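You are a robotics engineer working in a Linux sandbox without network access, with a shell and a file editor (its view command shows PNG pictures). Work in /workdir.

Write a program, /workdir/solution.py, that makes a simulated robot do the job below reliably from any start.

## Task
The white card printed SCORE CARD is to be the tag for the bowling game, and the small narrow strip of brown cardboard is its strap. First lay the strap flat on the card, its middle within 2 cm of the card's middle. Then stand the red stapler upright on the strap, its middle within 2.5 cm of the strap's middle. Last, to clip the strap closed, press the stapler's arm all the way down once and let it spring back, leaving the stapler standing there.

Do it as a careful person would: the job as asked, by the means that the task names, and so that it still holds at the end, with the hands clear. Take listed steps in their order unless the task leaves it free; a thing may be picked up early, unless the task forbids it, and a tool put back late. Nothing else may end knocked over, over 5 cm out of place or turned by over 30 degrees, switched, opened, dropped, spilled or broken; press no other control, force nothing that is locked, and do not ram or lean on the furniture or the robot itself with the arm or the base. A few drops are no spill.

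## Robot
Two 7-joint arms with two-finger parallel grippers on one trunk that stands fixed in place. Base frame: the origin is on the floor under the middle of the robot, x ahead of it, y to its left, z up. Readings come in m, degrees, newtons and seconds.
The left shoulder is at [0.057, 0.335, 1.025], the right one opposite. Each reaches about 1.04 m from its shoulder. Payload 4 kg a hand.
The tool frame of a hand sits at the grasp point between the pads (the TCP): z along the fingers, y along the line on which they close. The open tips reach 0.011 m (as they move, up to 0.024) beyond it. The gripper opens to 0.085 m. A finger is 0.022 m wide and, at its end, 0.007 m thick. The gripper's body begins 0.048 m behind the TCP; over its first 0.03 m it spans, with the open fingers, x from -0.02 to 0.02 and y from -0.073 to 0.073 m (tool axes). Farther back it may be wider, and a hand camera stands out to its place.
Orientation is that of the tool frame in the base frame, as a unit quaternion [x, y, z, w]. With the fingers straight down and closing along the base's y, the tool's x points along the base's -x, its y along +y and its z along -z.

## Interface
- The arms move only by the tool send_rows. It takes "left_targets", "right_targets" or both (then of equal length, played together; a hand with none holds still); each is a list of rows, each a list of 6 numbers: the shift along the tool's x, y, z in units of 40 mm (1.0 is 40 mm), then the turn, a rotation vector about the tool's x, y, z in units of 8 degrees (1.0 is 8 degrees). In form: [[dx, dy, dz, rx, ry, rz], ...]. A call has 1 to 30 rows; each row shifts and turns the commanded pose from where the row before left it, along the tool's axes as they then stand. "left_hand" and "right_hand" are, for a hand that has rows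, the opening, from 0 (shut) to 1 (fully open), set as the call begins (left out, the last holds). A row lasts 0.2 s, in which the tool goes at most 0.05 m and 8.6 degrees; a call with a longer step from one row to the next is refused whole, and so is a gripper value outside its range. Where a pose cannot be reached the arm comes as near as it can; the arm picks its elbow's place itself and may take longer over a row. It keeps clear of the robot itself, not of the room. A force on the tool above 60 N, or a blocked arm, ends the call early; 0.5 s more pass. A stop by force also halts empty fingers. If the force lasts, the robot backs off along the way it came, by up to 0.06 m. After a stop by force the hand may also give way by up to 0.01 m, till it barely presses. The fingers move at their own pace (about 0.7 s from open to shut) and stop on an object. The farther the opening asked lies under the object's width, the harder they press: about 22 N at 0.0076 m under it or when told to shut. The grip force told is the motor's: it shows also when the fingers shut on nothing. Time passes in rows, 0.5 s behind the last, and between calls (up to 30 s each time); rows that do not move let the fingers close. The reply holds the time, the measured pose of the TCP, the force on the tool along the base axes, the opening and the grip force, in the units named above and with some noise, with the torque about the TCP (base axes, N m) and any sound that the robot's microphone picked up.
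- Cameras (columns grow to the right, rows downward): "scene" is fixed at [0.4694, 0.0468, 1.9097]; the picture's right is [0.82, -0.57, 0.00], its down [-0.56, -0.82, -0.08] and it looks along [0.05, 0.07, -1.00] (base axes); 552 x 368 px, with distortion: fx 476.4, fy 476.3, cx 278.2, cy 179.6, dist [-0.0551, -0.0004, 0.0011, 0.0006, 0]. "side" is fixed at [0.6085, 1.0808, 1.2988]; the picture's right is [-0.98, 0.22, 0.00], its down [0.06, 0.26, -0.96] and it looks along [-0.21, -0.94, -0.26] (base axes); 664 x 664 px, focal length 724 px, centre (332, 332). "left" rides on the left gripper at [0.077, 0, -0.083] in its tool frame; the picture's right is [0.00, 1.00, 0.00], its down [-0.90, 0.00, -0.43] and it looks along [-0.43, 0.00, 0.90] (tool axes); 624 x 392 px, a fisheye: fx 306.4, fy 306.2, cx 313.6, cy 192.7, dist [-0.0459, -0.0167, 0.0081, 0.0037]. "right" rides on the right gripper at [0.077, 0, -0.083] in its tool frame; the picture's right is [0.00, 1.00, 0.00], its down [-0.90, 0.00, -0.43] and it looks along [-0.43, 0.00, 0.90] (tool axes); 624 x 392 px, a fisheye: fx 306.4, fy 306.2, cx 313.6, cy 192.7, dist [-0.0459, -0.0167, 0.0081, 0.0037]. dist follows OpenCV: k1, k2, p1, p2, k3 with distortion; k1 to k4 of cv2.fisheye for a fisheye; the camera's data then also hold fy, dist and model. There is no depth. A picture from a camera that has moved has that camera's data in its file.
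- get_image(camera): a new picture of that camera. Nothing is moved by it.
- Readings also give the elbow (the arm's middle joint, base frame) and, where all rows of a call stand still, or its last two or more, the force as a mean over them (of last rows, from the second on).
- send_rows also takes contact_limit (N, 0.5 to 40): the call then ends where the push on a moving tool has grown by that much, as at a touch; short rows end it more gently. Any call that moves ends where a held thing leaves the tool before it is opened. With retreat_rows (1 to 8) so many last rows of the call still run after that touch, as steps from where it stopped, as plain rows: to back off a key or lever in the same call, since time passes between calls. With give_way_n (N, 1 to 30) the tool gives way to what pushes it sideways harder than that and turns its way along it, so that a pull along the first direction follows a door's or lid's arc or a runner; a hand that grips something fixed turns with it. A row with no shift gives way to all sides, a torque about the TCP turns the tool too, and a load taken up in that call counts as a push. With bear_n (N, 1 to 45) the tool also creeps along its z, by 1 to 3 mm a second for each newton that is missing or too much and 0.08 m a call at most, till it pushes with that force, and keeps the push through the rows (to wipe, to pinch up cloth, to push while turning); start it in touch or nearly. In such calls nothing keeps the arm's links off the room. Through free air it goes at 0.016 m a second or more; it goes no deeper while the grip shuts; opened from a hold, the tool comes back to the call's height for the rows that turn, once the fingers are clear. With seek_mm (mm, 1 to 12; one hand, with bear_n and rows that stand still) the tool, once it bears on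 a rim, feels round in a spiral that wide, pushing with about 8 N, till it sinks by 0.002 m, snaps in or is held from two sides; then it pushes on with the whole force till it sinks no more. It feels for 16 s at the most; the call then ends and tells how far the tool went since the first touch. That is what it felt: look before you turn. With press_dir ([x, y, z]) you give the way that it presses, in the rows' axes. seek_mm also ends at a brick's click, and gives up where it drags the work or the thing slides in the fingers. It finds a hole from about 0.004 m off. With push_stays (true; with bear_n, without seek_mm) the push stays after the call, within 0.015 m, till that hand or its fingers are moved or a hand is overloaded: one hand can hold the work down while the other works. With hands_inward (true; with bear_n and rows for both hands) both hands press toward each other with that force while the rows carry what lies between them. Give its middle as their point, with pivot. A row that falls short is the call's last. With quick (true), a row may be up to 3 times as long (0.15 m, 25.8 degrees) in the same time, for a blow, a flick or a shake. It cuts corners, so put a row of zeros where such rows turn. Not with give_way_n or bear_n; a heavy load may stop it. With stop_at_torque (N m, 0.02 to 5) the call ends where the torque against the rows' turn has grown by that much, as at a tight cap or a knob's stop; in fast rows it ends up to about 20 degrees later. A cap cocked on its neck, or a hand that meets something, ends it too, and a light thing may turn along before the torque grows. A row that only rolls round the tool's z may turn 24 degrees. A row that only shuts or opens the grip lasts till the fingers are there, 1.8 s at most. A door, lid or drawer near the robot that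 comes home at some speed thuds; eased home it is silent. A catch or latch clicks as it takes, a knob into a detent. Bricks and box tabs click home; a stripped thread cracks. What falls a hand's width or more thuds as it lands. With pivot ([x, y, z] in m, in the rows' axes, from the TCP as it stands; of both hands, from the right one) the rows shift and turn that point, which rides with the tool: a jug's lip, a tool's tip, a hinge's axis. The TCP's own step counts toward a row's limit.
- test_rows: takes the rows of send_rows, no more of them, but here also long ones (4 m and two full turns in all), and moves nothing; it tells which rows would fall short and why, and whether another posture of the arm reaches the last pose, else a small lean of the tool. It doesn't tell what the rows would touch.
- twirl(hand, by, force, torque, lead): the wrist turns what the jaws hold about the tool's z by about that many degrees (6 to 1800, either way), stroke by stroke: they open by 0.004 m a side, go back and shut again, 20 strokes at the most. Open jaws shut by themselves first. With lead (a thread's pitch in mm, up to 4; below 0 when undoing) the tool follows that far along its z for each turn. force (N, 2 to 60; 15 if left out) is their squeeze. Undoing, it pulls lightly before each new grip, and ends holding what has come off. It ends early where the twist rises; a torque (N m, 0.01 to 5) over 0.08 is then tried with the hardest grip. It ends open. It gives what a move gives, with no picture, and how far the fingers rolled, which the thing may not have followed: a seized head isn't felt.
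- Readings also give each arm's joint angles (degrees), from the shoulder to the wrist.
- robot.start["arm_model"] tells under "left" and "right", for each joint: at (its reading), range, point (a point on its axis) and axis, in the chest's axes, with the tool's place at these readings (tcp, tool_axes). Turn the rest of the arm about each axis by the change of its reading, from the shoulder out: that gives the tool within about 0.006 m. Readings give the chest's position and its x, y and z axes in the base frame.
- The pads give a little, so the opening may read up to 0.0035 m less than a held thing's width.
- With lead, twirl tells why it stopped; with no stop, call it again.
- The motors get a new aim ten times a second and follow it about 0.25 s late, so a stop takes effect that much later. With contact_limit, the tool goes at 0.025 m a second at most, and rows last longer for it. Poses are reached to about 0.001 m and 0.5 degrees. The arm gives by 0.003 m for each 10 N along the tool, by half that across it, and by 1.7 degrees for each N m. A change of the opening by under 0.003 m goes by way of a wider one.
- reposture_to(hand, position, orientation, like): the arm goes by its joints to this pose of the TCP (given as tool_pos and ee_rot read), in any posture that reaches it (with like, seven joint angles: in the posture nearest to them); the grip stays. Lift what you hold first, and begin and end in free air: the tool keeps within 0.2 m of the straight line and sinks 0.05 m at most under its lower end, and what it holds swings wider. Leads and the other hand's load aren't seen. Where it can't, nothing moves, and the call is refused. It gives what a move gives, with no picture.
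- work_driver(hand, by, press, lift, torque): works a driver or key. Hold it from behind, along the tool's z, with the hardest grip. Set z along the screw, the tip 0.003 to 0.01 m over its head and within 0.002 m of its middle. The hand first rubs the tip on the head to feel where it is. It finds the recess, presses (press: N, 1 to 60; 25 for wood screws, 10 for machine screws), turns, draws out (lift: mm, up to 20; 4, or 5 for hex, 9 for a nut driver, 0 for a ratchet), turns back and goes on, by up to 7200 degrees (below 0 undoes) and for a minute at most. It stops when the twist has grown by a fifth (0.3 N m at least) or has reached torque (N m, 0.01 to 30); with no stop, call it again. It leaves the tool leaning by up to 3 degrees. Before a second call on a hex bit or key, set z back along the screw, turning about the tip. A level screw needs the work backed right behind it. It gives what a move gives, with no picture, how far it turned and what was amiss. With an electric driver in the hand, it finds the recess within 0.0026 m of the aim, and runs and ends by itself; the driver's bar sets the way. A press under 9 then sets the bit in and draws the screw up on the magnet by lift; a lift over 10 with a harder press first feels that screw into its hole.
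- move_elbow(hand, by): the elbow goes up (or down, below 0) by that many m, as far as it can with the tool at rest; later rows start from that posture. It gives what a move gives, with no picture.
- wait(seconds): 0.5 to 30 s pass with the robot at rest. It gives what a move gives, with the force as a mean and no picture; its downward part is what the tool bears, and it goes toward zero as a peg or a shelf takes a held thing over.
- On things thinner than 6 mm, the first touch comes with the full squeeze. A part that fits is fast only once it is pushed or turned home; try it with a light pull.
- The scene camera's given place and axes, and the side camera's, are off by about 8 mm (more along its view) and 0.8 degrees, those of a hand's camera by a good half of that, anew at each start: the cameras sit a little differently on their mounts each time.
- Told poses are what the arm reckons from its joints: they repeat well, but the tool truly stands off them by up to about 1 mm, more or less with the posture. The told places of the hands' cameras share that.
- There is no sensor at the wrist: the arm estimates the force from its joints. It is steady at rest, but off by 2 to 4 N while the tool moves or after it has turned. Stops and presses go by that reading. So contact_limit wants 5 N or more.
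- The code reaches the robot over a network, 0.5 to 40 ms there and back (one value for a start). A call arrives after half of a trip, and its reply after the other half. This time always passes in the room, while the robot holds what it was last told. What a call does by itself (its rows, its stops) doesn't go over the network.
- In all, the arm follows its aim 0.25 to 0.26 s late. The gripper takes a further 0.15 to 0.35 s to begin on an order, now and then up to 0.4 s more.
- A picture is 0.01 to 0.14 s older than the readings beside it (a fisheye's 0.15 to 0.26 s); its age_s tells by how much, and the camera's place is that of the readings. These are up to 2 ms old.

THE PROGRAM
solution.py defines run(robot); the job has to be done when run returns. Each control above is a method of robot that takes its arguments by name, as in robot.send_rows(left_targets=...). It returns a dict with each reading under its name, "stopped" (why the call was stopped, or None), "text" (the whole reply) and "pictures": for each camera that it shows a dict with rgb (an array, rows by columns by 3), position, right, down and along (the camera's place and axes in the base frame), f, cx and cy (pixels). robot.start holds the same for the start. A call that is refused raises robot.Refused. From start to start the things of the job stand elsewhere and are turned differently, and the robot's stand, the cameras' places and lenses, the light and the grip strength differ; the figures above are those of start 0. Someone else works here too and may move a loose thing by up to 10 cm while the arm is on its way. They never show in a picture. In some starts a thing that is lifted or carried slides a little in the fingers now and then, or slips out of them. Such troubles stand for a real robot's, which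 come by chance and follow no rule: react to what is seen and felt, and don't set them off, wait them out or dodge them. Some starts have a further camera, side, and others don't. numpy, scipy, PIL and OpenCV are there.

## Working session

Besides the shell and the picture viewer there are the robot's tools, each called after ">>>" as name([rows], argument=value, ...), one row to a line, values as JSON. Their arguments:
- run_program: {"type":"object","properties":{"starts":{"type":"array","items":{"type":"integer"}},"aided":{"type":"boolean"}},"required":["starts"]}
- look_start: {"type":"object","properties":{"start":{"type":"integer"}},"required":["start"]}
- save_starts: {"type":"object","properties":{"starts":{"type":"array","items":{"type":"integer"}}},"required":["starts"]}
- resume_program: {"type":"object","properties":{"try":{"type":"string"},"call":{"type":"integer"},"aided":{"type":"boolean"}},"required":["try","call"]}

Start 0 reads:
time_s: 0.0
left_tool_pos: [0.2885, 0.5962, 1.1925]
left_ee_rot: [0.0, 1.0, 0.001, 0.0]
left_wrist_force: [0.0, 0.0, 0.0]
left_ft_torque: [0.0, 0.0, 0.0]
left_opening: 0.0852
left_grip_force: 0.0
left_joint angles: [-32.9, 5.4, 19.3, 74.2, -1.7, 100.7, -128.2]
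left_elbow: [0.092, 0.3568, 1.444]
right_tool_pos: [0.3618, -0.104, 1.1941]
right_ee_rot: [0.003, 1.0, -0.001, -0.001]
right_wrist_force: [0.0, 0.0, 0.0]
right_ft_torque: [0.0, 0.0, 0.0]
right_opening: 0.0852
right_grip_force: 0.1
right_joint angles: [35.9, 9.6, -1.0, 68.7, 0.2, 101.8, 142.9]
right_elbow: [0.1199, -0.2928, 1.44]
chest position: [0.0, -0.0002, 1.0247]
chest axes: [[1.0, -0.0004, 0.0], [0.0004, 1.0, 0.0], [0.0, 0.0, 1.0]]
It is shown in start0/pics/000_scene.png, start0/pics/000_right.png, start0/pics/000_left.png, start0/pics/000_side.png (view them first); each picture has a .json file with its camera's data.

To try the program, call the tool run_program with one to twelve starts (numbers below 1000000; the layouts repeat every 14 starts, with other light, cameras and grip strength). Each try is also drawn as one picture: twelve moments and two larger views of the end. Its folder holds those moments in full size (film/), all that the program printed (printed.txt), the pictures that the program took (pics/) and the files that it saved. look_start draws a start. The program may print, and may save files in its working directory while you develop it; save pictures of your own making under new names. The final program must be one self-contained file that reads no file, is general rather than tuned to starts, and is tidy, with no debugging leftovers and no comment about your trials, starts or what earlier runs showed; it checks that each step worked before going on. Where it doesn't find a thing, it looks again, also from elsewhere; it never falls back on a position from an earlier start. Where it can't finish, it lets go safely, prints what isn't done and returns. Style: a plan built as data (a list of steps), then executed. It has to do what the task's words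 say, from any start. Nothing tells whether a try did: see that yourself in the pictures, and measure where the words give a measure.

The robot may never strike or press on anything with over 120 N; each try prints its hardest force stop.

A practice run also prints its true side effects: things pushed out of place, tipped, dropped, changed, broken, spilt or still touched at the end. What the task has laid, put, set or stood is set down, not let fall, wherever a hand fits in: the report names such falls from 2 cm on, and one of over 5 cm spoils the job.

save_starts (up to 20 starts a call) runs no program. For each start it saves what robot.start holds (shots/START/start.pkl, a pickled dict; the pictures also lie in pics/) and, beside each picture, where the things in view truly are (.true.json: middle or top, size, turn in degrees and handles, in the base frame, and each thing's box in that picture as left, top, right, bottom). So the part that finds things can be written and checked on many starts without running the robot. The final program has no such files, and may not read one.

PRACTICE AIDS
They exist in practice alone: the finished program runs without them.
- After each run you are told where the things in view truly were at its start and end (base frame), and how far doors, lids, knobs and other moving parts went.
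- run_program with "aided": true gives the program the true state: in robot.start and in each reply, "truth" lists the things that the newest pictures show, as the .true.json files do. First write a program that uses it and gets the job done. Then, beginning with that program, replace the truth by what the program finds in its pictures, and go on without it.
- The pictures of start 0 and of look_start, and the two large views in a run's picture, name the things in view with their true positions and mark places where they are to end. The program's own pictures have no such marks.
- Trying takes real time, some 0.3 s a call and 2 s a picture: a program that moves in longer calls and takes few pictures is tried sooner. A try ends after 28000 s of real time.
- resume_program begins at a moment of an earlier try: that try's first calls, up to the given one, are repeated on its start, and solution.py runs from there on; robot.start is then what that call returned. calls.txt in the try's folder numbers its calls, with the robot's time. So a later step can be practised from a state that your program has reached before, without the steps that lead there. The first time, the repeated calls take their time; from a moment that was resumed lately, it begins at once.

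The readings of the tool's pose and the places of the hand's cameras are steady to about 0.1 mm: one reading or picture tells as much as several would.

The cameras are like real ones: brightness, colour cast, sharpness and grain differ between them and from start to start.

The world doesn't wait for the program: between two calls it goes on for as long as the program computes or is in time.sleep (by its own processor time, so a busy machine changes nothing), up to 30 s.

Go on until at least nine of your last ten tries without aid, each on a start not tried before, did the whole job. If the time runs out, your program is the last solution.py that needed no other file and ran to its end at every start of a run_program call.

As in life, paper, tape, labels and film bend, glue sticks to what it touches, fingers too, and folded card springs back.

```bash
cd /workdir; ls -laR . | head -50; cat start0/pics/*.json; nproc; python3 -c "import cv2,scipy,numpy;print(cv2.__version__,scipy.__version__,numpy.__version__)"
```

```text
.:
total 16
drwxr-xr-x  4 agent agent 4096 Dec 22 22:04 .
drwxr-xr-x 22 root  root  4096 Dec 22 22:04 ..
drwxr-xr-x  2 agent agent 4096 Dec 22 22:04 pics
drwxr-xr-x  3 agent agent 4096 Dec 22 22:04 start0

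./pics:
total 8
drwxr-xr-x 2 agent agent 4096 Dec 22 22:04 .
drwxr-xr-x 4 agent agent 4096 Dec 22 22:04 ..

./start0:
total 12
drwxr-xr-x 3 agent agent 4096 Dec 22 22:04 .
drwxr-xr-x 4 agent agent 4096 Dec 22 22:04 ..
drwxr-xr-x 2 agent agent 4096 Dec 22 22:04 pics

./start0/pics:
total 1648
drwxr-xr-x 2 agent agent   4096 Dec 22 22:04 .
drwxr-xr-x 3 agent agent   4096 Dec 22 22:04 ..
-rw-r--r-- 1 agent agent    274 Jan  1  1970 000_left.json
-rw-r--r-- 1 agent agent 342165 Jan  1  1970 000_left.png
-rw-r--r-- 1 agent agent    275 Jan  1  1970 000_right.json
-rw-r--r-- 1 agent agent 369159 Jan  1  1970 000_right.png
-rw-r--r-- 1 agent agent    277 Jan  1  1970 000_scene.json
-rw-r--r-- 1 agent agent 332032 Jan  1  1970 000_scene.png
-rw-r--r-- 1 agent agent    197 Jan  1  1970 000_side.json
-rw-r--r-- 1 agent agent 609420 Jan  1  1970 000_side.png
{"position": [0.2105, 0.5955, 1.2754], "right": [-0.0002, 1.0, -0.0006], "down": [0.9032, 0.0005, 0.4293], "along": [0.4293, -0.0004, -0.9032], "f": 306.4, "cx": 313.6, "cy": 192.7, "fy": 306.2, "dist": [-0.0459, -0.0167, 0.0081, 0.0037], "model": "fisheye", "age_s": 0.231}{"position": [0.2848, -0.1034, 1.2774], "right": [0.0039, 1.0, -0.0042], "down": [0.9035, -0.0017, 0.4287], "along": [0.4286, -0.0055, -0.9035], "f": 306.4, "cx": 313.6, "cy": 192.7, "fy": 306.2, "dist": [-0.0459, -0.0167, 0.0081, 0.0037], "model": "fisheye", "age_s": 0.239}{"position": [0.4694, 0.0468, 1.9097], "right": [0.8246, -0.5657, 0.0], "down": [-0.5637, -0.8217, -0.0843], "along": [0.0477, 0.0695, -0.9964], "f": 476.4, "cx": 278.2, "cy": 179.6, "fy": 476.3, "dist": [-0.0551, -0.0004, 0.0011, 0.0006, 0], "model": "radial", "age_s": 0.081}{"position": [0.6085, 1.0808, 1.2988], "right": [-0.9758, 0.2187, 0.0], "down": [0.0576, 0.2568, -0.9647], "along":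 [-0.211, -0.9414, -0.2632], "f": 724.1, "cx": 332.0, "cy": 332.0, "age_s": 0.079}2
4.12.0 1.16.1 2.3.5
```

View /workdir/start0/pics/000_scene.png

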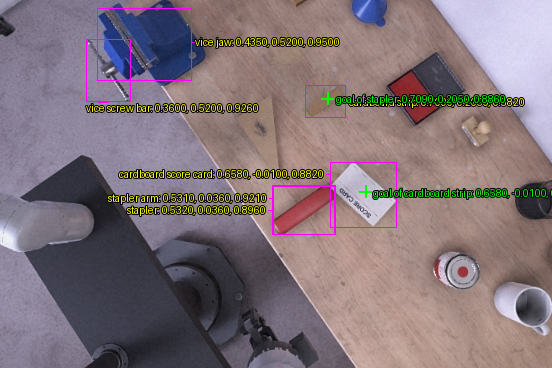

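View /workdir/start0/pics/000_right.png

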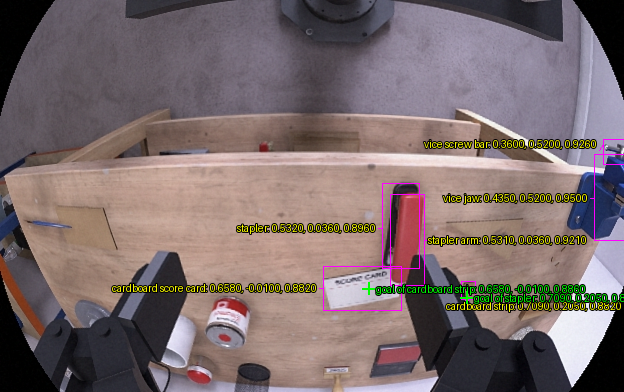

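View /workdir/start0/pics/000_left.png

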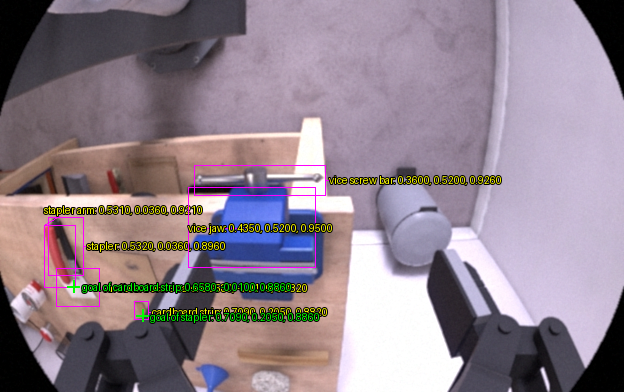

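View /workdir/start0/pics/000_side.png

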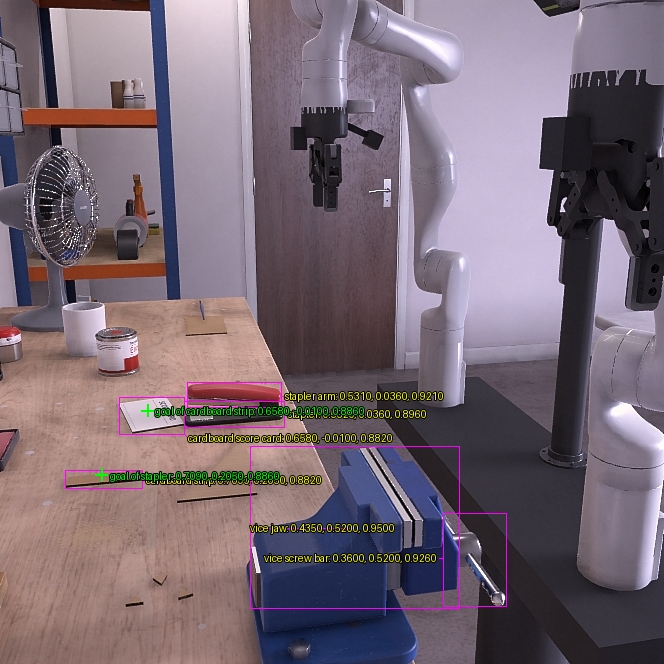

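>>> save_starts(starts=[0,1,2,3,4,5,6,7,8,9,10,11,12,13,14,15,16,17,18,19])

```text
shots/0: start.pkl, pics/000_scene.true.json, pics/000_right.true.json, pics/000_left.true.json, pics/000_side.true.json
shots/1: start.pkl, pics/000_scene.true.json, pics/000_right.true.json, pics/000_left.true.json, pics/000_side.true.json
shots/2: start.pkl, pics/000_scene.true.json, pics/000_right.true.json, pics/000_left.true.json, pics/000_side.true.json
shots/3: start.pkl, pics/000_scene.true.json, pics/000_right.true.json, pics/000_left.true.json, pics/000_side.true.json
shots/4: start.pkl, pics/000_scene.true.json, pics/000_right.true.json, pics/000_left.true.json, pics/000_side.true.json
shots/5: start.pkl, pics/000_scene.true.json, pics/000_right.true.json, pics/000_left.true.json, pics/000_side.true.json
shots/6: start.pkl, pics/000_scene.true.json, pics/000_right.true.json, pics/000_left.true.json, pics/000_side.true.json
shots/7: start.pkl, pics/000_scene.true.json, pics/000_right.true.json, pics/000_left.true.json, pics/000_side.true.json
shots/8: start.pkl, pics/000_scene.true.json, pics/000_right.true.json, pics/000_left.true.json, pics/000_side.true.json
shots/9: start.pkl, pics/000_scene.true.json, pics/000_right.true.json, pics/000_left.true.json, pics/000_side.true.json
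shots/10: start.pkl, pics/000_scene.true.json, pics/000_right.true.json, pics/000_left.true.json, pics/000_side.true.json
shots/11: start.pkl, pics/000_scene.true.json, pics/000_right.true.json, pics/000_left.true.json, pics/000_side.true.json
shots/12: start.pkl, pics/000_scene.true.json, pics/000_right.true.json, pics/000_left.true.json, pics/000_side.true.json
shots/13: start.pkl, pics/000_scene.true.json, pics/000_right.true.json, pics/000_left.true.json, pics/000_side.true.json
shots/14: start.pkl, pics/000_scene.true.json, pics/000_right.true.json, pics/000_left.true.json, pics/000_side.true.json
shots/15: start.pkl, pics/000_scene.true.json, pics/000_right.true.json, pics/000_left.true.json, pics/000_side.true.json
shots/16: start.pkl, pics/000_scene.true.json, pics/000_right.true.json, pics/000_left.true.json, pics/000_side.true.json
shots/17: start.pkl, pics/000_scene.true.json, pics/000_right.true.json, pics/000_left.true.json, pics/000_side.true.json
shots/18: start.pkl, pics/000_scene.true.json, pics/000_right.true.json, pics/000_left.true.json, pics/000_side.true.json
shots/19: start.pkl, pics/000_scene.true.json, pics/000_right.true.json, pics/000_left.true.json, pics/000_side.true.json
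```

```bash
cd /workdir; ls shots/0 shots/0/pics; cat shots/0/pics/000_scene.true.json; echo; python3 -c "
import pickle
d=pickle.load(open('shots/0/start.pkl','rb'))
for k,v in d.items():
    if k=='pictures':
        for c,p in v.items(): print(c,{a:(b.shape if a=='rgb' else b) for a,b in p.items()})
    else: print(k,':',v)
"
```

```text
shots/0:
pics
start.pkl

shots/0/pics:
000_left.json
000_left.png
000_left.true.json
000_right.json
000_right.png
000_right.true.json
000_scene.json
000_scene.png
000_scene.true.json
000_side.json
000_side.png
000_side.true.json
{"time_s": 0.0, "things": [{"name": "cardboard strip", "centre": [0.709, 0.205, 0.882], "size": [0.09, 0.024, 0.003], "yaw": 180.0, "tilt": 0, "foot_top_z": [0.88, 0.883], "box": [305, 85, 345, 117]}, {"name": "cardboard score card", "centre": [0.658, -0.01, 0.882], "size": [0.127, 0.076, 0.003], "yaw": 102.0, "tilt": 0, "foot_top_z": [0.88, 0.883], "box": [330, 162, 396, 227]}, {"name": "stapler", "centre": [0.532, 0.036, 0.896], "size": [0.15, 0.038, 0.032], "yaw": 180.0, "tilt": 0, "foot_top_z": [0.88, 0.912], "box": [272, 185, 335, 234]}, {"name": "stapler arm", "centre": [0.531, 0.036, 0.921], "handles": [[0.572, 0.036, 0.936]], "moves": "turns", "axis": [0.0, 1.0, 0.0], "pivot": [0.473, 0.036, 0.904], "now": -0.0, "shut_open": [0.0, 9.0], "box": [273, 186, 334, 234]}, {"name": "vice screw bar", "centre": [0.36, 0.52, 0.926], "handles": [[0.358, 0.52, 0.926]], "moves": "turns", "axis": [-1.0, 0.0, 0.0], "pivot": [0.376, 0.52, 0.926], "now": -0.0, "shut_open": [0.0, 200.0], "box": [86, 39, 130, 101]}, {"name": "vice jaw", "centre": [0.435, 0.52, 0.95], "moves": "slides", "axis": [-1.0, 0.0, 0.0], "now": -0.0, "shut_open": [0.0, 0.08], "box": [97, 8, 191, 80]}]}
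stopped : None
text : time_s: 0.0
left_tool_pos: [0.2885, 0.5962, 1.1925]
left_ee_rot: [0.0, 1.0, 0.001, 0.0]
left_wrist_force: [0.0, 0.0, 0.0]
left_ft_torque: [0.0, 0.0, 0.0]
left_opening: 0.0852
left_grip_force: 0.0
left_joint angles: [-32.9, 5.4, 19.3, 74.2, -1.7, 100.7, -128.2]
left_elbow: [0.092, 0.3568, 1.444]
right_tool_pos: [0.3618, -0.104, 1.1941]
right_ee_rot: [0.003, 1.0, -0.001, -0.001]
right_wrist_force: [0.0, 0.0, 0.0]
right_ft_torque: [0.0, 0.0, 0.0]
right_opening: 0.0852
right_grip_force: 0.1
right_joint angles: [35.9, 9.6, -1.0, 68.7, 0.2, 101.8, 142.9]
right_elbow: [0.1199, -0.2928, 1.44]
chest position: [0.0, -0.0002, 1.0247]
chest axes: [[1.0, -0.0004, 0.0], [0.0004, 1.0, 0.0], [0.0, 0.0, 1.0]]
time_s : 0.0
left_tool_pos : [0.2885, 0.5962, 1.1925]
left_ee_rot : [0.0, 1.0, 0.001, 0.0]
left_wrist_force : [0.0, 0.0, 0.0]
left_ft_torque : [0.0, 0.0, 0.0]
left_opening : 0.0852
left_grip_force : 0.0
left_joint angles : [-32.9, 5.4, 19.3, 74.2, -1.7, 100.7, -128.2]
left_elbow : [0.092, 0.3568, 1.444]
right_tool_pos : [0.3618, -0.104, 1.1941]
right_ee_rot : [0.003, 1.0, -0.001, -0.001]
right_wrist_force : [0.0, 0.0, 0.0]
right_ft_torque : [0.0, 0.0, 0.0]
right_opening : 0.0852
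right_grip_force : 0.1
right_joint angles : [35.9, 9.6, -1.0, 68.7, 0.2, 101.8, 142.9]
right_elbow : [0.1199, -0.2928, 1.44]
chest position : [0.0, -0.0002, 1.0247]
chest axes : [[1.0, -0.0004, 0.0], [0.0004, 1.0, 0.0], [0.0, 0.0, 1.0]]
scene {'position': array([0.4694, 0.0468, 1.9097]), 'right': array([ 0.8246, -0.5657,  0.    ]), 'down': array([-0.5637, -0.8217, -0.0843]), 'along': array([ 0.0477,  0.0695, -0.9964]), 'f': 476.4, 'cx': 278.2, 'cy': 179.6, 'fy': 476.3, 'dist': array([-0.0551, -0.0004,  0.0011,  0.0006,  0.    ]), 'model': 'radial', 'age_s': 0.081, 'rgb': (368, 552, 3)}
right {'position': array([ 0.2848, -0.1034,  1.2774]), 'right': array([ 0.0039,  1.    , -0.0042]), 'down': array([ 0.9035, -0.0017,  0.4287]), 'along': array([ 0.4286, -0.0055, -0.9035]), 'f': 306.4, 'cx': 313.6, 'cy': 192.7, 'fy': 306.2, 'dist': array([-0.0459, -0.0167,  0.0081,  0.0037]), 'model': 'fisheye', 'age_s': 0.239, 'rgb': (392, 624, 3)}
left {'position': array([0.2105, 0.5955, 1.2754]), 'right': array([-2.e-04,  1.e+00, -6.e-04]), 'down': array([9.032e-01, 5.000e-04, 4.293e-01]), 'along': array([ 4.293e-01, -4.000e-04, -9.032e-01]), 'f': 306.4, 'cx': 313.6, 'cy': 192.7, 'fy': 306.2, 'dist': array([-0.0459, -0.0167,  0.0081,  0.0037]), 'model': 'fisheye', 'age_s': 0.231, 'rgb': (392, 624, 3)}
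side {'position': array([0.6085, 1.0808, 1.2988]), 'right': array([-0.9758,  0.2187,  0.    ]), 'down': array([ 0.0576,  0.2568, -0.9647]), 'along': array([-0.211 , -0.9414, -0.2632]), 'f': 724.1, 'cx': 332.0, 'cy': 332.0, 'age_s': 0.079, 'rgb': (664, 664, 3)}
arm_model : {'left': {'at': [-32.86, 5.36, 19.3, 74.2, -1.73, 100.66, -128.23], 'range': [[-175.0, 175.0], [-126.0, 126.0], [-175.0, 175.0], [2.0, 145.0], [-175.0, 175.0], [-117.0, 117.0], [-175.0, 175.0]], 'point': [[0.06, 0.33, -0.1284], [0.0571, 0.3345, 0.0], [0.0701, 0.3505, 0.2095], [0.0917, 0.3573, 0.4187], [0.2235, 0.5142, 0.4573], [0.2881, 0.5958, 0.4771], [0.2882, 0.596, 0.3096]], 'axis': [[0.0, 0.0, -1.0], [-0.5425, 0.84, 0.0], [0.0785, 0.0507, 0.9956], [-0.7885, 0.6142, 0.0309], [0.6083, 0.7715, 0.1862], [-0.7854, 0.619, 0.0012], [-0.0002, 0.0017, -1.0]], 'slides': [False, False, False, False, False, False, False], 'tcp': [0.2881, 0.5962, 0.1676], 'tool_axes': [[-1.0, 0.0002, 0.0002], [0.0002, 1.0, 0.0017], [-0.0002, 0.0017, -1.0]]}, 'right': {'at': [35.88, 9.6, -1.05, 68.68, 0.23, 101.83, 142.87], 'range': [[-175.0, 175.0], [-126.0, 126.0], [-175.0, 175.0], [2.0, 145.0], [-175.0, 175.0], [-117.0, 117.0], [-175.0, 175.0]], 'point': [[0.06, -0.33, -0.1284], [0.0632, -0.3344, 0.0], [0.0953, -0.319, 0.2074], [0.1199, -0.2933, 0.4149], [0.2793, -0.1657, 0.4573], [0.3622, -0.1034, 0.4788], [0.3619, -0.1035, 0.3113]], 'axis': [[0.0, 0.0, 1.0], [-0.5861, 0.8102, 0.0], [-0.1351, -0.0977, -0.986], [-0.6006, 0.7995, 0.003], [-0.7832, -0.5876, -0.2032], [-0.5999, 0.8, -0.0009], [0.0009, 0.0018, 1.0]], 'slides': [False, False, False, False, False, False, False], 'tcp': [0.3618, -0.1038, 0.1693], 'tool_axes': [[-1.0, 0.0046, 0.0009], [0.0046, 1.0, -0.0018], [-0.0009, -0.0018, -1.0]]}}
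```

```bash
cd /workdir; cat > summ.py <<'E'
import pickle,json,sys,glob,numpy as np
for s in map(int,sys.argv[1:]):
    d=pickle.load(open(f'shots/{s}/start.pkl','rb'))
    th={}
    for f in glob.glob(f'shots/{s}/pics/*.true.json'):
        for t in json.load(open(f))['things']: th[t['name']]=t
    sc=[t['name'] for t in json.load(open(f'shots/{s}/pics/000_scene.true.json'))['things']]
    print(s,list(d['pictures']),'L',d['left_tool_pos'],'R',d['right_tool_pos'],'chest',d['chest position'],'cam',d['pictures']['scene']['position'],d['pictures']['scene']['f'],d['pictures']['scene']['rgb'].shape, d['pictures']['left']['rgb'].shape,d['pictures']['left']['f'])
    for n,t in th.items():
        if n.startswith('vice') : 
            if n=='vice jaw': print('   ',n,t['centre'])
            continue
        print('   ',n,t['centre'],t.get('size'),t.get('yaw'),t.get('foot_top_z'),t.get('handles',''),t.get('pivot',''),t.get('shut_open',''),n in sc)
E
python3 summ.py $(seq 0 19)
python3 -c "
import cv2,numpy as np
ims=[cv2.resize(cv2.imread(f'shots/{s}/pics/000_scene.png'),(552,368)) for s in range(18)]
for k in range(2):
    cv2.imwrite(f'pics/m{k}.png',np.vstack([np.hstack(ims[9*k+3*i:9*k+3*i+3]) for i in range(3)]))
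"
```

```text
0 ['scene', 'right', 'left', 'side'] L [0.2885, 0.5962, 1.1925] R [0.3618, -0.104, 1.1941] chest [0.0, -0.0002, 1.0247] cam [0.4694 0.0468 1.9097] 476.4 (368, 552, 3) (392, 624, 3) 306.4
    cardboard strip [0.709, 0.205, 0.882] [0.09, 0.024, 0.003] 180.0 [0.88, 0.883]    True
    cardboard score card [0.658, -0.01, 0.882] [0.127, 0.076, 0.003] 102.0 [0.88, 0.883]    True
    stapler [0.532, 0.036, 0.896] [0.15, 0.038, 0.032] 180.0 [0.88, 0.912]    True
    stapler arm [0.531, 0.036, 0.921] None None None [[0.572, 0.036, 0.936]] [0.473, 0.036, 0.904] [0.0, 9.0] True
    vice jaw [0.435, 0.52, 0.95]
1 ['scene', 'right', 'left', 'side'] L [0.3402, 0.161, 1.1776] R [0.4255, -0.1747, 1.0968] chest [-0.0001, -0.0, 1.0247] cam [0.8548 0.0415 1.7902] 379.7 (368, 552, 3) (392, 624, 3) 306.4
    cardboard strip [0.49, 0.08, 0.882] [0.09, 0.024, 0.003] 180.0 [0.88, 0.883]    True
    cardboard score card [0.706, 0.153, 0.882] [0.127, 0.076, 0.003] 148.0 [0.88, 0.883]    True
    stapler [0.766, -0.057, 0.896] [0.15, 0.038, 0.032] 180.0 [0.88, 0.912]    True
    stapler arm [0.765, -0.057, 0.921] None None None [[0.806, -0.057, 0.936]] [0.707, -0.057, 0.904] [0.0, 9.0] True
    lid [0.72, -0.15, 0.953] [0.071, 0.071, 0.004] -90.0 [0.952, 0.955]    True
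    small enamel tin [0.72, -0.15, 0.915] [0.072, 0.072, 0.071] -90.0 [0.88, 0.951]    True
    cardboard sign [0.55, -0.45, 0.882] [0.16, 0.09, 0.003] -90.0 [0.88, 0.883]    True
    cardboard template [0.573, 0.3, 0.882] [0.17, 0.095, 0.003] -90.0 [0.88, 0.883]    True
    mug [0.79, -0.3, 0.927] [0.116, 0.078, 0.095] -90.0 [0.88, 0.975] [[0.79, -0.354, 0.935]]   True
2 ['scene', 'right', 'left', 'side'] L [0.3959, 0.2347, 1.1223] R [0.3531, -0.1294, 1.1718] chest [-0.0002, 0.0002, 1.0248] cam [0.3743 0.1687 1.8105] 476.4 (368, 552, 3) (392, 624, 3) 306.4
    cardboard strip [0.516, 0.021, 0.882] [0.09, 0.024, 0.003] 180.0 [0.88, 0.883]    True
    cardboard score card [0.778, 0.035, 0.882] [0.127, 0.076, 0.003] 162.0 [0.88, 0.883]    True
    stapler [0.661, 0.111, 0.896] [0.15, 0.038, 0.032] 180.0 [0.88, 0.912]    True
    stapler arm [0.66, 0.111, 0.921] None None None [[0.701, 0.111, 0.936]] [0.602, 0.111, 0.904] [0.0, 9.0] True
    cardboard template [0.623, 0.25, 0.882] [0.17, 0.095, 0.003] -90.0 [0.88, 0.883]    True
    vice jaw [0.485, 0.57, 0.95]
3 ['scene', 'right', 'left', 'side'] L [0.3697, 0.0696, 1.1553] R [0.341, -0.3084, 1.2146] chest [0.0, 0.0001, 1.0246] cam [0.2657 0.0025 1.7968] 415.0 (368, 552, 3) (392, 624, 3) 306.4
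    cardboard strip [0.473, -0.037, 0.882] [0.09, 0.024, 0.003] 180.0 [0.88, 0.883]    True
    cardboard score card [0.656, -0.031, 0.882] [0.127, 0.076, 0.003] -78.0 [0.88, 0.883]    True
    stapler [0.499, -0.259, 0.896] [0.15, 0.038, 0.032] 180.0 [0.88, 0.912]    True
    stapler arm [0.497, -0.259, 0.921] None None None [[0.539, -0.259, 0.936]] [0.44, -0.259, 0.904] [0.0, 9.0] True
    cardboard sign [0.55, -0.45, 0.882] [0.16, 0.09, 0.003] -90.0 [0.88, 0.883]    True
    cardboard template [0.573, 0.3, 0.882] [0.17, 0.095, 0.003] -90.0 [0.88, 0.883]    True
4 ['scene', 'right', 'left', 'side'] L [0.4565, 0.0573, 1.185] R [0.3479, -0.2994, 1.2027] chest [0.0002, 0.0001, 1.0248] cam [ 0.659  -0.2635  1.7721] 377.4 (368, 552, 3) (392, 624, 3) 306.4
    cardboard strip [0.477, -0.032, 0.882] [0.09, 0.024, 0.003] 180.0 [0.88, 0.883]    True
    cardboard score card [0.494, -0.131, 0.882] [0.127, 0.076, 0.003] 5.0 [0.88, 0.883]    True
    stapler [0.617, -0.3, 0.896] [0.15, 0.038, 0.032] 180.0 [0.88, 0.912]    True
    stapler arm [0.615, -0.3, 0.921] None None None [[0.657, -0.3, 0.936]] [0.558, -0.3, 0.904] [0.0, 9.0] True
    cardboard template [0.573, 0.25, 0.882] [0.17, 0.095, 0.003] -90.0 [0.88, 0.883]    True
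    cardboard sign [0.55, -0.5, 0.882] [0.16, 0.09, 0.003] -90.0 [0.88, 0.883]    True
    lid [0.72, -0.2, 0.953] [0.071, 0.071, 0.004] -90.0 [0.952, 0.955]    True
5 ['scene', 'right', 'left', 'side'] L [0.4636, 0.5786, 1.097] R [0.3863, -0.2502, 1.165] chest [-0.0, -0.0, 1.0247] cam [0.9426 0.1045 1.9361] 379.7 (368, 552, 3) (392, 624, 3) 306.4
    cardboard strip [0.8, 0.124, 0.882] [0.09, 0.024, 0.003] -180.0 [0.88, 0.883]    True
    cardboard score card [0.614, -0.075, 0.882] [0.127, 0.076, 0.003] 142.0 [0.88, 0.883]    True
    stapler [0.717, -0.324, 0.896] [0.15, 0.038, 0.032] 180.0 [0.88, 0.912]    True
    stapler arm [0.716, -0.324, 0.921] None None None [[0.757, -0.324, 0.936]] [0.658, -0.324, 0.904] [0.0, 9.0] True
    vice jaw [0.535, 0.52, 0.95]
    cardboard snippet [0.76, 0.469, 0.882] [0.016, 0.012, 0.003] -180.0 [0.88, 0.883]    True
6 ['scene', 'right', 'left', 'side'] L [0.4673, 0.5741, 1.1181] R [0.4543, -0.3849, 1.1344] chest [-0.0, 0.0, 1.0249] cam [0.7788 0.1183 1.9988] 365.2 (368, 552, 3) (392, 624, 3) 306.4
    cardboard strip [0.745, 0.181, 0.882] [0.09, 0.024, 0.003] 180.0 [0.88, 0.883]    True
    cardboard score card [0.778, -0.047, 0.882] [0.127, 0.076, 0.003] -54.0 [0.88, 0.883]    True
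    stapler [0.656, -0.381, 0.896] [0.15, 0.038, 0.032] 180.0 [0.88, 0.912]    True
    stapler arm [0.654, -0.381, 0.921] None None None [[0.696, -0.381, 0.936]] [0.597, -0.381, 0.904] [0.0, 9.0] True
    vice jaw [0.485, 0.52, 0.95]
    cardboard snippet [0.71, 0.469, 0.882] [0.016, 0.012, 0.003] 180.0 [0.88, 0.883]    True
    cardboard sign [0.6, -0.55, 0.882] [0.16, 0.09, 0.003] -90.0 [0.88, 0.883]    True
    lid [0.77, -0.25, 0.953] [0.071, 0.071, 0.004] -90.0 [0.952, 0.955]    True
    small enamel tin [0.77, -0.25, 0.915] [0.072, 0.072, 0.071] -90.0 [0.88, 0.951]    True
    art brush [0.6, -0.7, 0.886] [0.225, 0.009, 0.01] -90.0 [0.877, 0.894]    True
    mug [0.84, -0.4, 0.927] [0.116, 0.078, 0.095] -90.0 [0.88, 0.975] [[0.84, -0.454, 0.935]]   True
    cardboard template [0.623, 0.2, 0.882] [0.17, 0.095, 0.003] -90.0 [0.88, 0.883]    True
    timber strip [0.85, 0.52, 0.889] [0.2, 0.04, 0.018] -90.0 [0.88, 0.898]    True
7 ['scene', 'right', 'left', 'side'] L [0.3028, 0.5804, 1.1244] R [0.3552, -0.1226, 1.1779] chest [-0.0001, -0.0002, 1.0249] cam [0.6232 0.1412 1.9883] 457.8 (368, 552, 3) (392, 624, 3) 306.4
    cardboard strip [0.709, 0.151, 0.882] [0.09, 0.024, 0.003] 180.0 [0.88, 0.883]    True
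    cardboard score card [0.614, -0.218, 0.882] [0.127, 0.076, 0.003] -107.0 [0.88, 0.883]    True
    stapler [0.655, 0.087, 0.896] [0.15, 0.038, 0.032] 180.0 [0.88, 0.912]    True
    stapler arm [0.654, 0.087, 0.921] None None None [[0.695, 0.087, 0.936]] [0.596, 0.087, 0.904] [0.0, 9.0] True
    vice jaw [0.535, 0.57, 0.95]
8 ['scene', 'right', 'left', 'side'] L [0.4176, 0.192, 1.1351] R [0.3579, -0.1153, 1.1681] chest [-0.0001, 0.0, 1.0248] cam [0.6179 0.0368 1.8104] 409.5 (368, 552, 3) (392, 624, 3) 306.4
    cardboard strip [0.548, 0.067, 0.882] [0.09, 0.024, 0.003] 180.0 [0.88, 0.883]    True
    cardboard score card [0.744, 0.023, 0.882] [0.127, 0.076, 0.003] -116.0 [0.88, 0.883]    True
    stapler [0.592, 0.003, 0.896] [0.15, 0.038, 0.032] 180.0 [0.88, 0.912]    True
    stapler arm [0.591, 0.003, 0.921] None None None [[0.632, 0.003, 0.936]] [0.533, 0.003, 0.904] [0.0, 9.0] True
    cardboard template [0.623, 0.25, 0.882] [0.17, 0.095, 0.003] -90.0 [0.88, 0.883]    True
    vice jaw [0.485, 0.57, 0.95]
9 ['scene', 'right', 'left', 'side'] L [0.3482, 0.142, 1.1941] R [0.3866, -0.2486, 1.1238] chest [-0.0, 0.0001, 1.0247] cam [0.6411 0.033  1.8419] 476.4 (368, 552, 3) (392, 624, 3) 306.4
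    cardboard strip [0.713, 0.017, 0.882] [0.09, 0.024, 0.003] -180.0 [0.88, 0.883]    True
    cardboard score card [0.632, -0.091, 0.882] [0.127, 0.076, 0.003] 177.0 [0.88, 0.883]    True
    stapler [0.784, -0.079, 0.896] [0.15, 0.038, 0.032] 180.0 [0.88, 0.912]    True
    stapler arm [0.783, -0.079, 0.921] None None None [[0.824, -0.079, 0.936]] [0.725, -0.079, 0.904] [0.0, 9.0] True
    cardboard template [0.622, 0.2, 0.882] [0.17, 0.095, 0.003] -90.0 [0.88, 0.883]    True
    lid [0.77, -0.25, 0.953] [0.071, 0.071, 0.004] -90.0 [0.952, 0.955]    True
    small enamel tin [0.77, -0.25, 0.915] [0.072, 0.072, 0.071] -90.0 [0.88, 0.951]    True
    cardboard sign [0.6, -0.55, 0.882] [0.16, 0.09, 0.003] -90.0 [0.88, 0.883]    True
10 ['scene', 'right', 'left', 'side'] L [0.3299, 0.5515, 1.1343] R [0.3335, -0.1738, 1.2063] chest [-0.0001, 0.0001, 1.0249] cam [0.5262 0.0623 1.9702] 380.6 (368, 552, 3) (392, 624, 3) 306.4
    cardboard strip [0.721, 0.286, 0.882] [0.09, 0.024, 0.003] 180.0 [0.88, 0.883]    True
    cardboard score card [0.595, 0.041, 0.882] [0.127, 0.076, 0.003] -160.0 [0.88, 0.883]    True
    stapler [0.632, -0.259, 0.896] [0.15, 0.038, 0.032] 180.0 [0.88, 0.912]    True
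    stapler arm [0.63, -0.259, 0.921] None None None [[0.672, -0.259, 0.936]] [0.573, -0.259, 0.904] [0.0, 9.0] True
    vice jaw [0.485, 0.62, 0.95]
    cardboard template [0.623, 0.3, 0.882] [0.17, 0.095, 0.003] -90.0 [0.88, 0.883]    True
11 ['scene', 'right', 'left', 'side'] L [0.4235, 0.1793, 1.1237] R [0.4263, -0.1724, 1.1339] chest [0.0, 0.0, 1.0249] cam [0.7042 0.045  1.7512] 476.4 (368, 552, 3) (392, 624, 3) 306.4
    cardboard strip [0.586, 0.061, 0.882] [0.09, 0.024, 0.003] 180.0 [0.88, 0.883]    True
    cardboard score card [0.611, -0.191, 0.882] [0.127, 0.076, 0.003] -77.0 [0.88, 0.883]    True
    stapler [0.545, 0.129, 0.896] [0.15, 0.038, 0.032] 180.0 [0.88, 0.912]    True
    stapler arm [0.544, 0.129, 0.921] None None None [[0.585, 0.129, 0.936]] [0.486, 0.129, 0.904] [0.0, 9.0] True
    cardboard template [0.623, 0.3, 0.882] [0.17, 0.095, 0.003] -90.0 [0.88, 0.883]    True
    lid [0.77, -0.15, 0.953] [0.071, 0.071, 0.004] -90.0 [0.952, 0.955]    True
    small enamel tin [0.77, -0.15, 0.915] [0.072, 0.072, 0.071] -90.0 [0.88, 0.951]    True
    cardboard sign [0.6, -0.45, 0.882] [0.16, 0.09, 0.003] -90.0 [0.88, 0.883]    True
12 ['scene', 'right', 'left', 'side'] L [0.3047, 0.5797, 1.1675] R [0.4276, -0.1685, 1.1285] chest [-0.0001, -0.0001, 1.0246] cam [0.8446 0.0901 1.9907] 334.4 (368, 552, 3) (392, 624, 3) 306.4
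    cardboard strip [0.618, 0.193, 0.882] [0.09, 0.024, 0.003] 180.0 [0.88, 0.883]    True
    cardboard score card [0.594, -0.155, 0.882] [0.127, 0.076, 0.003] 90.0 [0.88, 0.883]    True
    stapler [0.866, 0.04, 0.896] [0.15, 0.038, 0.032] 180.0 [0.88, 0.912]    True
    stapler arm [0.865, 0.04, 0.921] None None None [[0.906, 0.04, 0.936]] [0.807, 0.04, 0.904] [0.0, 9.0] True
    vice jaw [0.485, 0.62, 0.95]
    lid [0.77, -0.15, 0.953] [0.071, 0.071, 0.004] -90.0 [0.952, 0.955]    True
    small enamel tin [0.77, -0.15, 0.915] [0.072, 0.072, 0.071] -90.0 [0.88, 0.951]    True
    cardboard sign [0.6, -0.45, 0.882] [0.16, 0.09, 0.003] -90.0 [0.88, 0.883]    True
13 ['scene', 'right', 'left', 'side'] L [0.2842, 0.598, 1.1688] R [0.3545, -0.1248, 1.1919] chest [0.0001, -0.0001, 1.0247] cam [0.7835 0.4064 1.9207] 409.3 (368, 552, 3) (392, 624, 3) 306.4
    cardboard strip [0.598, 0.171, 0.882] [0.09, 0.024, 0.003] 180.0 [0.88, 0.883]    True
    cardboard score card [0.723, 0.177, 0.882] [0.127, 0.076, 0.003] 145.0 [0.88, 0.883]    True
    stapler [0.759, -0.01, 0.896] [0.15, 0.038, 0.032] 180.0 [0.88, 0.912]    True
    stapler arm [0.758, -0.01, 0.921] None None None [[0.799, -0.01, 0.936]] [0.7, -0.01, 0.904] [0.0, 9.0] True
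    vice jaw [0.435, 0.62, 0.95]
    lid [0.72, -0.15, 0.953] [0.071, 0.071, 0.004] -90.0 [0.952, 0.955]    True
    cardboard snippet [0.617, 0.571, 0.882] [0.016, 0.012, 0.003] -40.0 [0.88, 0.883]    True
14 ['scene', 'right', 'left', 'side'] L [0.2856, 0.5961, 1.1268] R [0.3621, -0.1016, 1.1442] chest [0.0, 0.0002, 1.0247] cam [0.7032 0.3522 1.8908] 430.4 (368, 552, 3) (392, 624, 3) 306.4
    cardboard strip [0.709, 0.205, 0.882] [0.09, 0.024, 0.003] 180.0 [0.88, 0.883]    True
    cardboard score card [0.658, -0.01, 0.882] [0.127, 0.076, 0.003] 102.0 [0.88, 0.883]    True
    stapler [0.532, 0.036, 0.896] [0.15, 0.038, 0.032] 180.0 [0.88, 0.912]    True
    stapler arm [0.531, 0.036, 0.921] None None None [[0.572, 0.036, 0.936]] [0.473, 0.036, 0.904] [0.0, 9.0] True
    vice jaw [0.435, 0.52, 0.95]
    cardboard snippet [0.617, 0.471, 0.882] [0.016, 0.012, 0.003] -40.0 [0.88, 0.883]    True
    lid [0.72, -0.25, 0.953] [0.071, 0.071, 0.004] -90.0 [0.952, 0.955]    True
15 ['scene', 'right', 'left', 'side'] L [0.4138, 0.2006, 1.1423] R [0.4275, -0.169, 1.1506] chest [0.0001, 0.0002, 1.0249] cam [0.7216 0.0275 1.8326] 374.3 (368, 552, 3) (392, 624, 3) 306.4
    cardboard strip [0.49, 0.08, 0.882] [0.09, 0.024, 0.003] 180.0 [0.88, 0.883]    True
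    cardboard score card [0.706, 0.153, 0.882] [0.127, 0.076, 0.003] 148.0 [0.88, 0.883]    True
    stapler [0.766, -0.057, 0.896] [0.15, 0.038, 0.032] 180.0 [0.88, 0.912]    True
    stapler arm [0.765, -0.057, 0.921] None None None [[0.806, -0.057, 0.936]] [0.707, -0.057, 0.904] [0.0, 9.0] True
    cardboard template [0.573, 0.3, 0.882] [0.17, 0.095, 0.003] -90.0 [0.88, 0.883]    True
    lid [0.72, -0.15, 0.953] [0.071, 0.071, 0.004] -90.0 [0.952, 0.955]    True
    small enamel tin [0.72, -0.15, 0.915] [0.072, 0.072, 0.071] -90.0 [0.88, 0.951]    True
    cardboard sign [0.55, -0.45, 0.882] [0.16, 0.09, 0.003] -90.0 [0.88, 0.883]    True
    mug [0.79, -0.3, 0.927] [0.116, 0.078, 0.095] -90.0 [0.88, 0.975] [[0.79, -0.354, 0.935]]   True
16 ['scene', 'right', 'left', 'side'] L [0.3141, 0.2059, 1.2069] R [0.4396, -0.134, 1.097] chest [-0.0, 0.0001, 1.0249] cam [0.6772 0.0056 1.834 ] 359.1 (368, 552, 3) (392, 624, 3) 306.4
    cardboard strip [0.516, 0.021, 0.882] [0.09, 0.024, 0.003] 180.0 [0.88, 0.883]    True
    cardboard score card [0.778, 0.035, 0.882] [0.127, 0.076, 0.003] 162.0 [0.88, 0.883]    True
    stapler [0.661, 0.111, 0.896] [0.15, 0.038, 0.032] 180.0 [0.88, 0.912]    True
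    stapler arm [0.66, 0.111, 0.921] None None None [[0.701, 0.111, 0.936]] [0.602, 0.111, 0.904] [0.0, 9.0] True
    lid [0.77, -0.2, 0.953] [0.071, 0.071, 0.004] -90.0 [0.952, 0.955]    True
    small enamel tin [0.77, -0.2, 0.915] [0.072, 0.072, 0.071] -90.0 [0.88, 0.951]    True
    cardboard template [0.623, 0.25, 0.882] [0.17, 0.095, 0.003] -90.0 [0.88, 0.883]    True
17 ['scene', 'right', 'left', 'side'] L [0.4513, 0.0885, 1.1269] R [0.3708, -0.2738, 1.1346] chest [-0.0001, -0.0, 1.0247] cam [ 0.7338 -0.1148  1.7755] 429.8 (368, 552, 3) (392, 624, 3) 306.4
    cardboard strip [0.473, -0.037, 0.882] [0.09, 0.024, 0.003] 180.0 [0.88, 0.883]    True
    cardboard score card [0.656, -0.031, 0.882] [0.127, 0.076, 0.003] -78.0 [0.88, 0.883]    True
    stapler [0.499, -0.259, 0.896] [0.15, 0.038, 0.032] 180.0 [0.88, 0.912]    True
    stapler arm [0.497, -0.259, 0.921] None None None [[0.539, -0.259, 0.936]] [0.44, -0.259, 0.904] [0.0, 9.0] True
    cardboard sign [0.55, -0.45, 0.882] [0.16, 0.09, 0.003] -90.0 [0.88, 0.883]    True
    cardboard template [0.573, 0.3, 0.882] [0.17, 0.095, 0.003] -90.0 [0.88, 0.883]    True
    lid [0.72, -0.15, 0.953] [0.071, 0.071, 0.004] -90.0 [0.952, 0.955]    True
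    small enamel tin [0.72, -0.15, 0.915] [0.072, 0.072, 0.071] -90.0 [0.88, 0.951]    True
18 ['scene', 'right', 'left', 'side'] L [0.456, 0.0585, 1.1579] R [0.3738, -0.3948, 1.1837] chest [0.0002, -0.0, 1.0249] cam [ 0.5296 -0.4454  1.7647] 476.4 (368, 552, 3) (392, 624, 3) 306.4
    cardboard strip [0.477, -0.032, 0.882] [0.09, 0.024, 0.003] 180.0 [0.88, 0.883]    True
    cardboard score card [0.494, -0.131, 0.882] [0.127, 0.076, 0.003] 5.0 [0.88, 0.883]    True
    stapler [0.617, -0.3, 0.896] [0.15, 0.038, 0.032] 180.0 [0.88, 0.912]    True
    stapler arm [0.615, -0.3, 0.921] None None None [[0.657, -0.3, 0.936]] [0.558, -0.3, 0.904] [0.0, 9.0] True
    cardboard sign [0.55, -0.5, 0.882] [0.16, 0.09, 0.003] -90.0 [0.88, 0.883]    True
    cardboard template [0.573, 0.25, 0.882] [0.17, 0.095, 0.003] -90.0 [0.88, 0.883]    True
    lid [0.72, -0.2, 0.953] [0.071, 0.071, 0.004] -90.0 [0.952, 0.955]    True
    art brush [0.55, -0.65, 0.886] [0.225, 0.009, 0.01] -90.0 [0.877, 0.894]    True
    small enamel tin [0.72, -0.2, 0.915] [0.072, 0.072, 0.071] -90.0 [0.88, 0.951]    True
19 ['scene', 'right', 'left', 'side'] L [0.4645, 0.5788, 1.1178] R [0.3771, -0.2637, 1.1741] chest [0.0001, 0.0001, 1.0249] cam [0.9105 0.282  2.3009] 476.4 (368, 552, 3) (392, 624, 3) 306.4
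    cardboard strip [0.8, 0.124, 0.882] [0.09, 0.024, 0.003] 180.0 [0.88, 0.883]    True
    cardboard score card [0.614, -0.075, 0.882] [0.127, 0.076, 0.003] 141.0 [0.88, 0.883]    True
    stapler [0.717, -0.324, 0.896] [0.15, 0.038, 0.032] 180.0 [0.88, 0.912]    True
    stapler arm [0.715, -0.324, 0.921] None None None [[0.757, -0.324, 0.936]] [0.658, -0.324, 0.904] [0.0, 9.0] True
    vice jaw [0.535, 0.52, 0.95]
    cardboard snippet [0.76, 0.469, 0.882] [0.016, 0.012, 0.003] 180.0 [0.88, 0.883]    True
```

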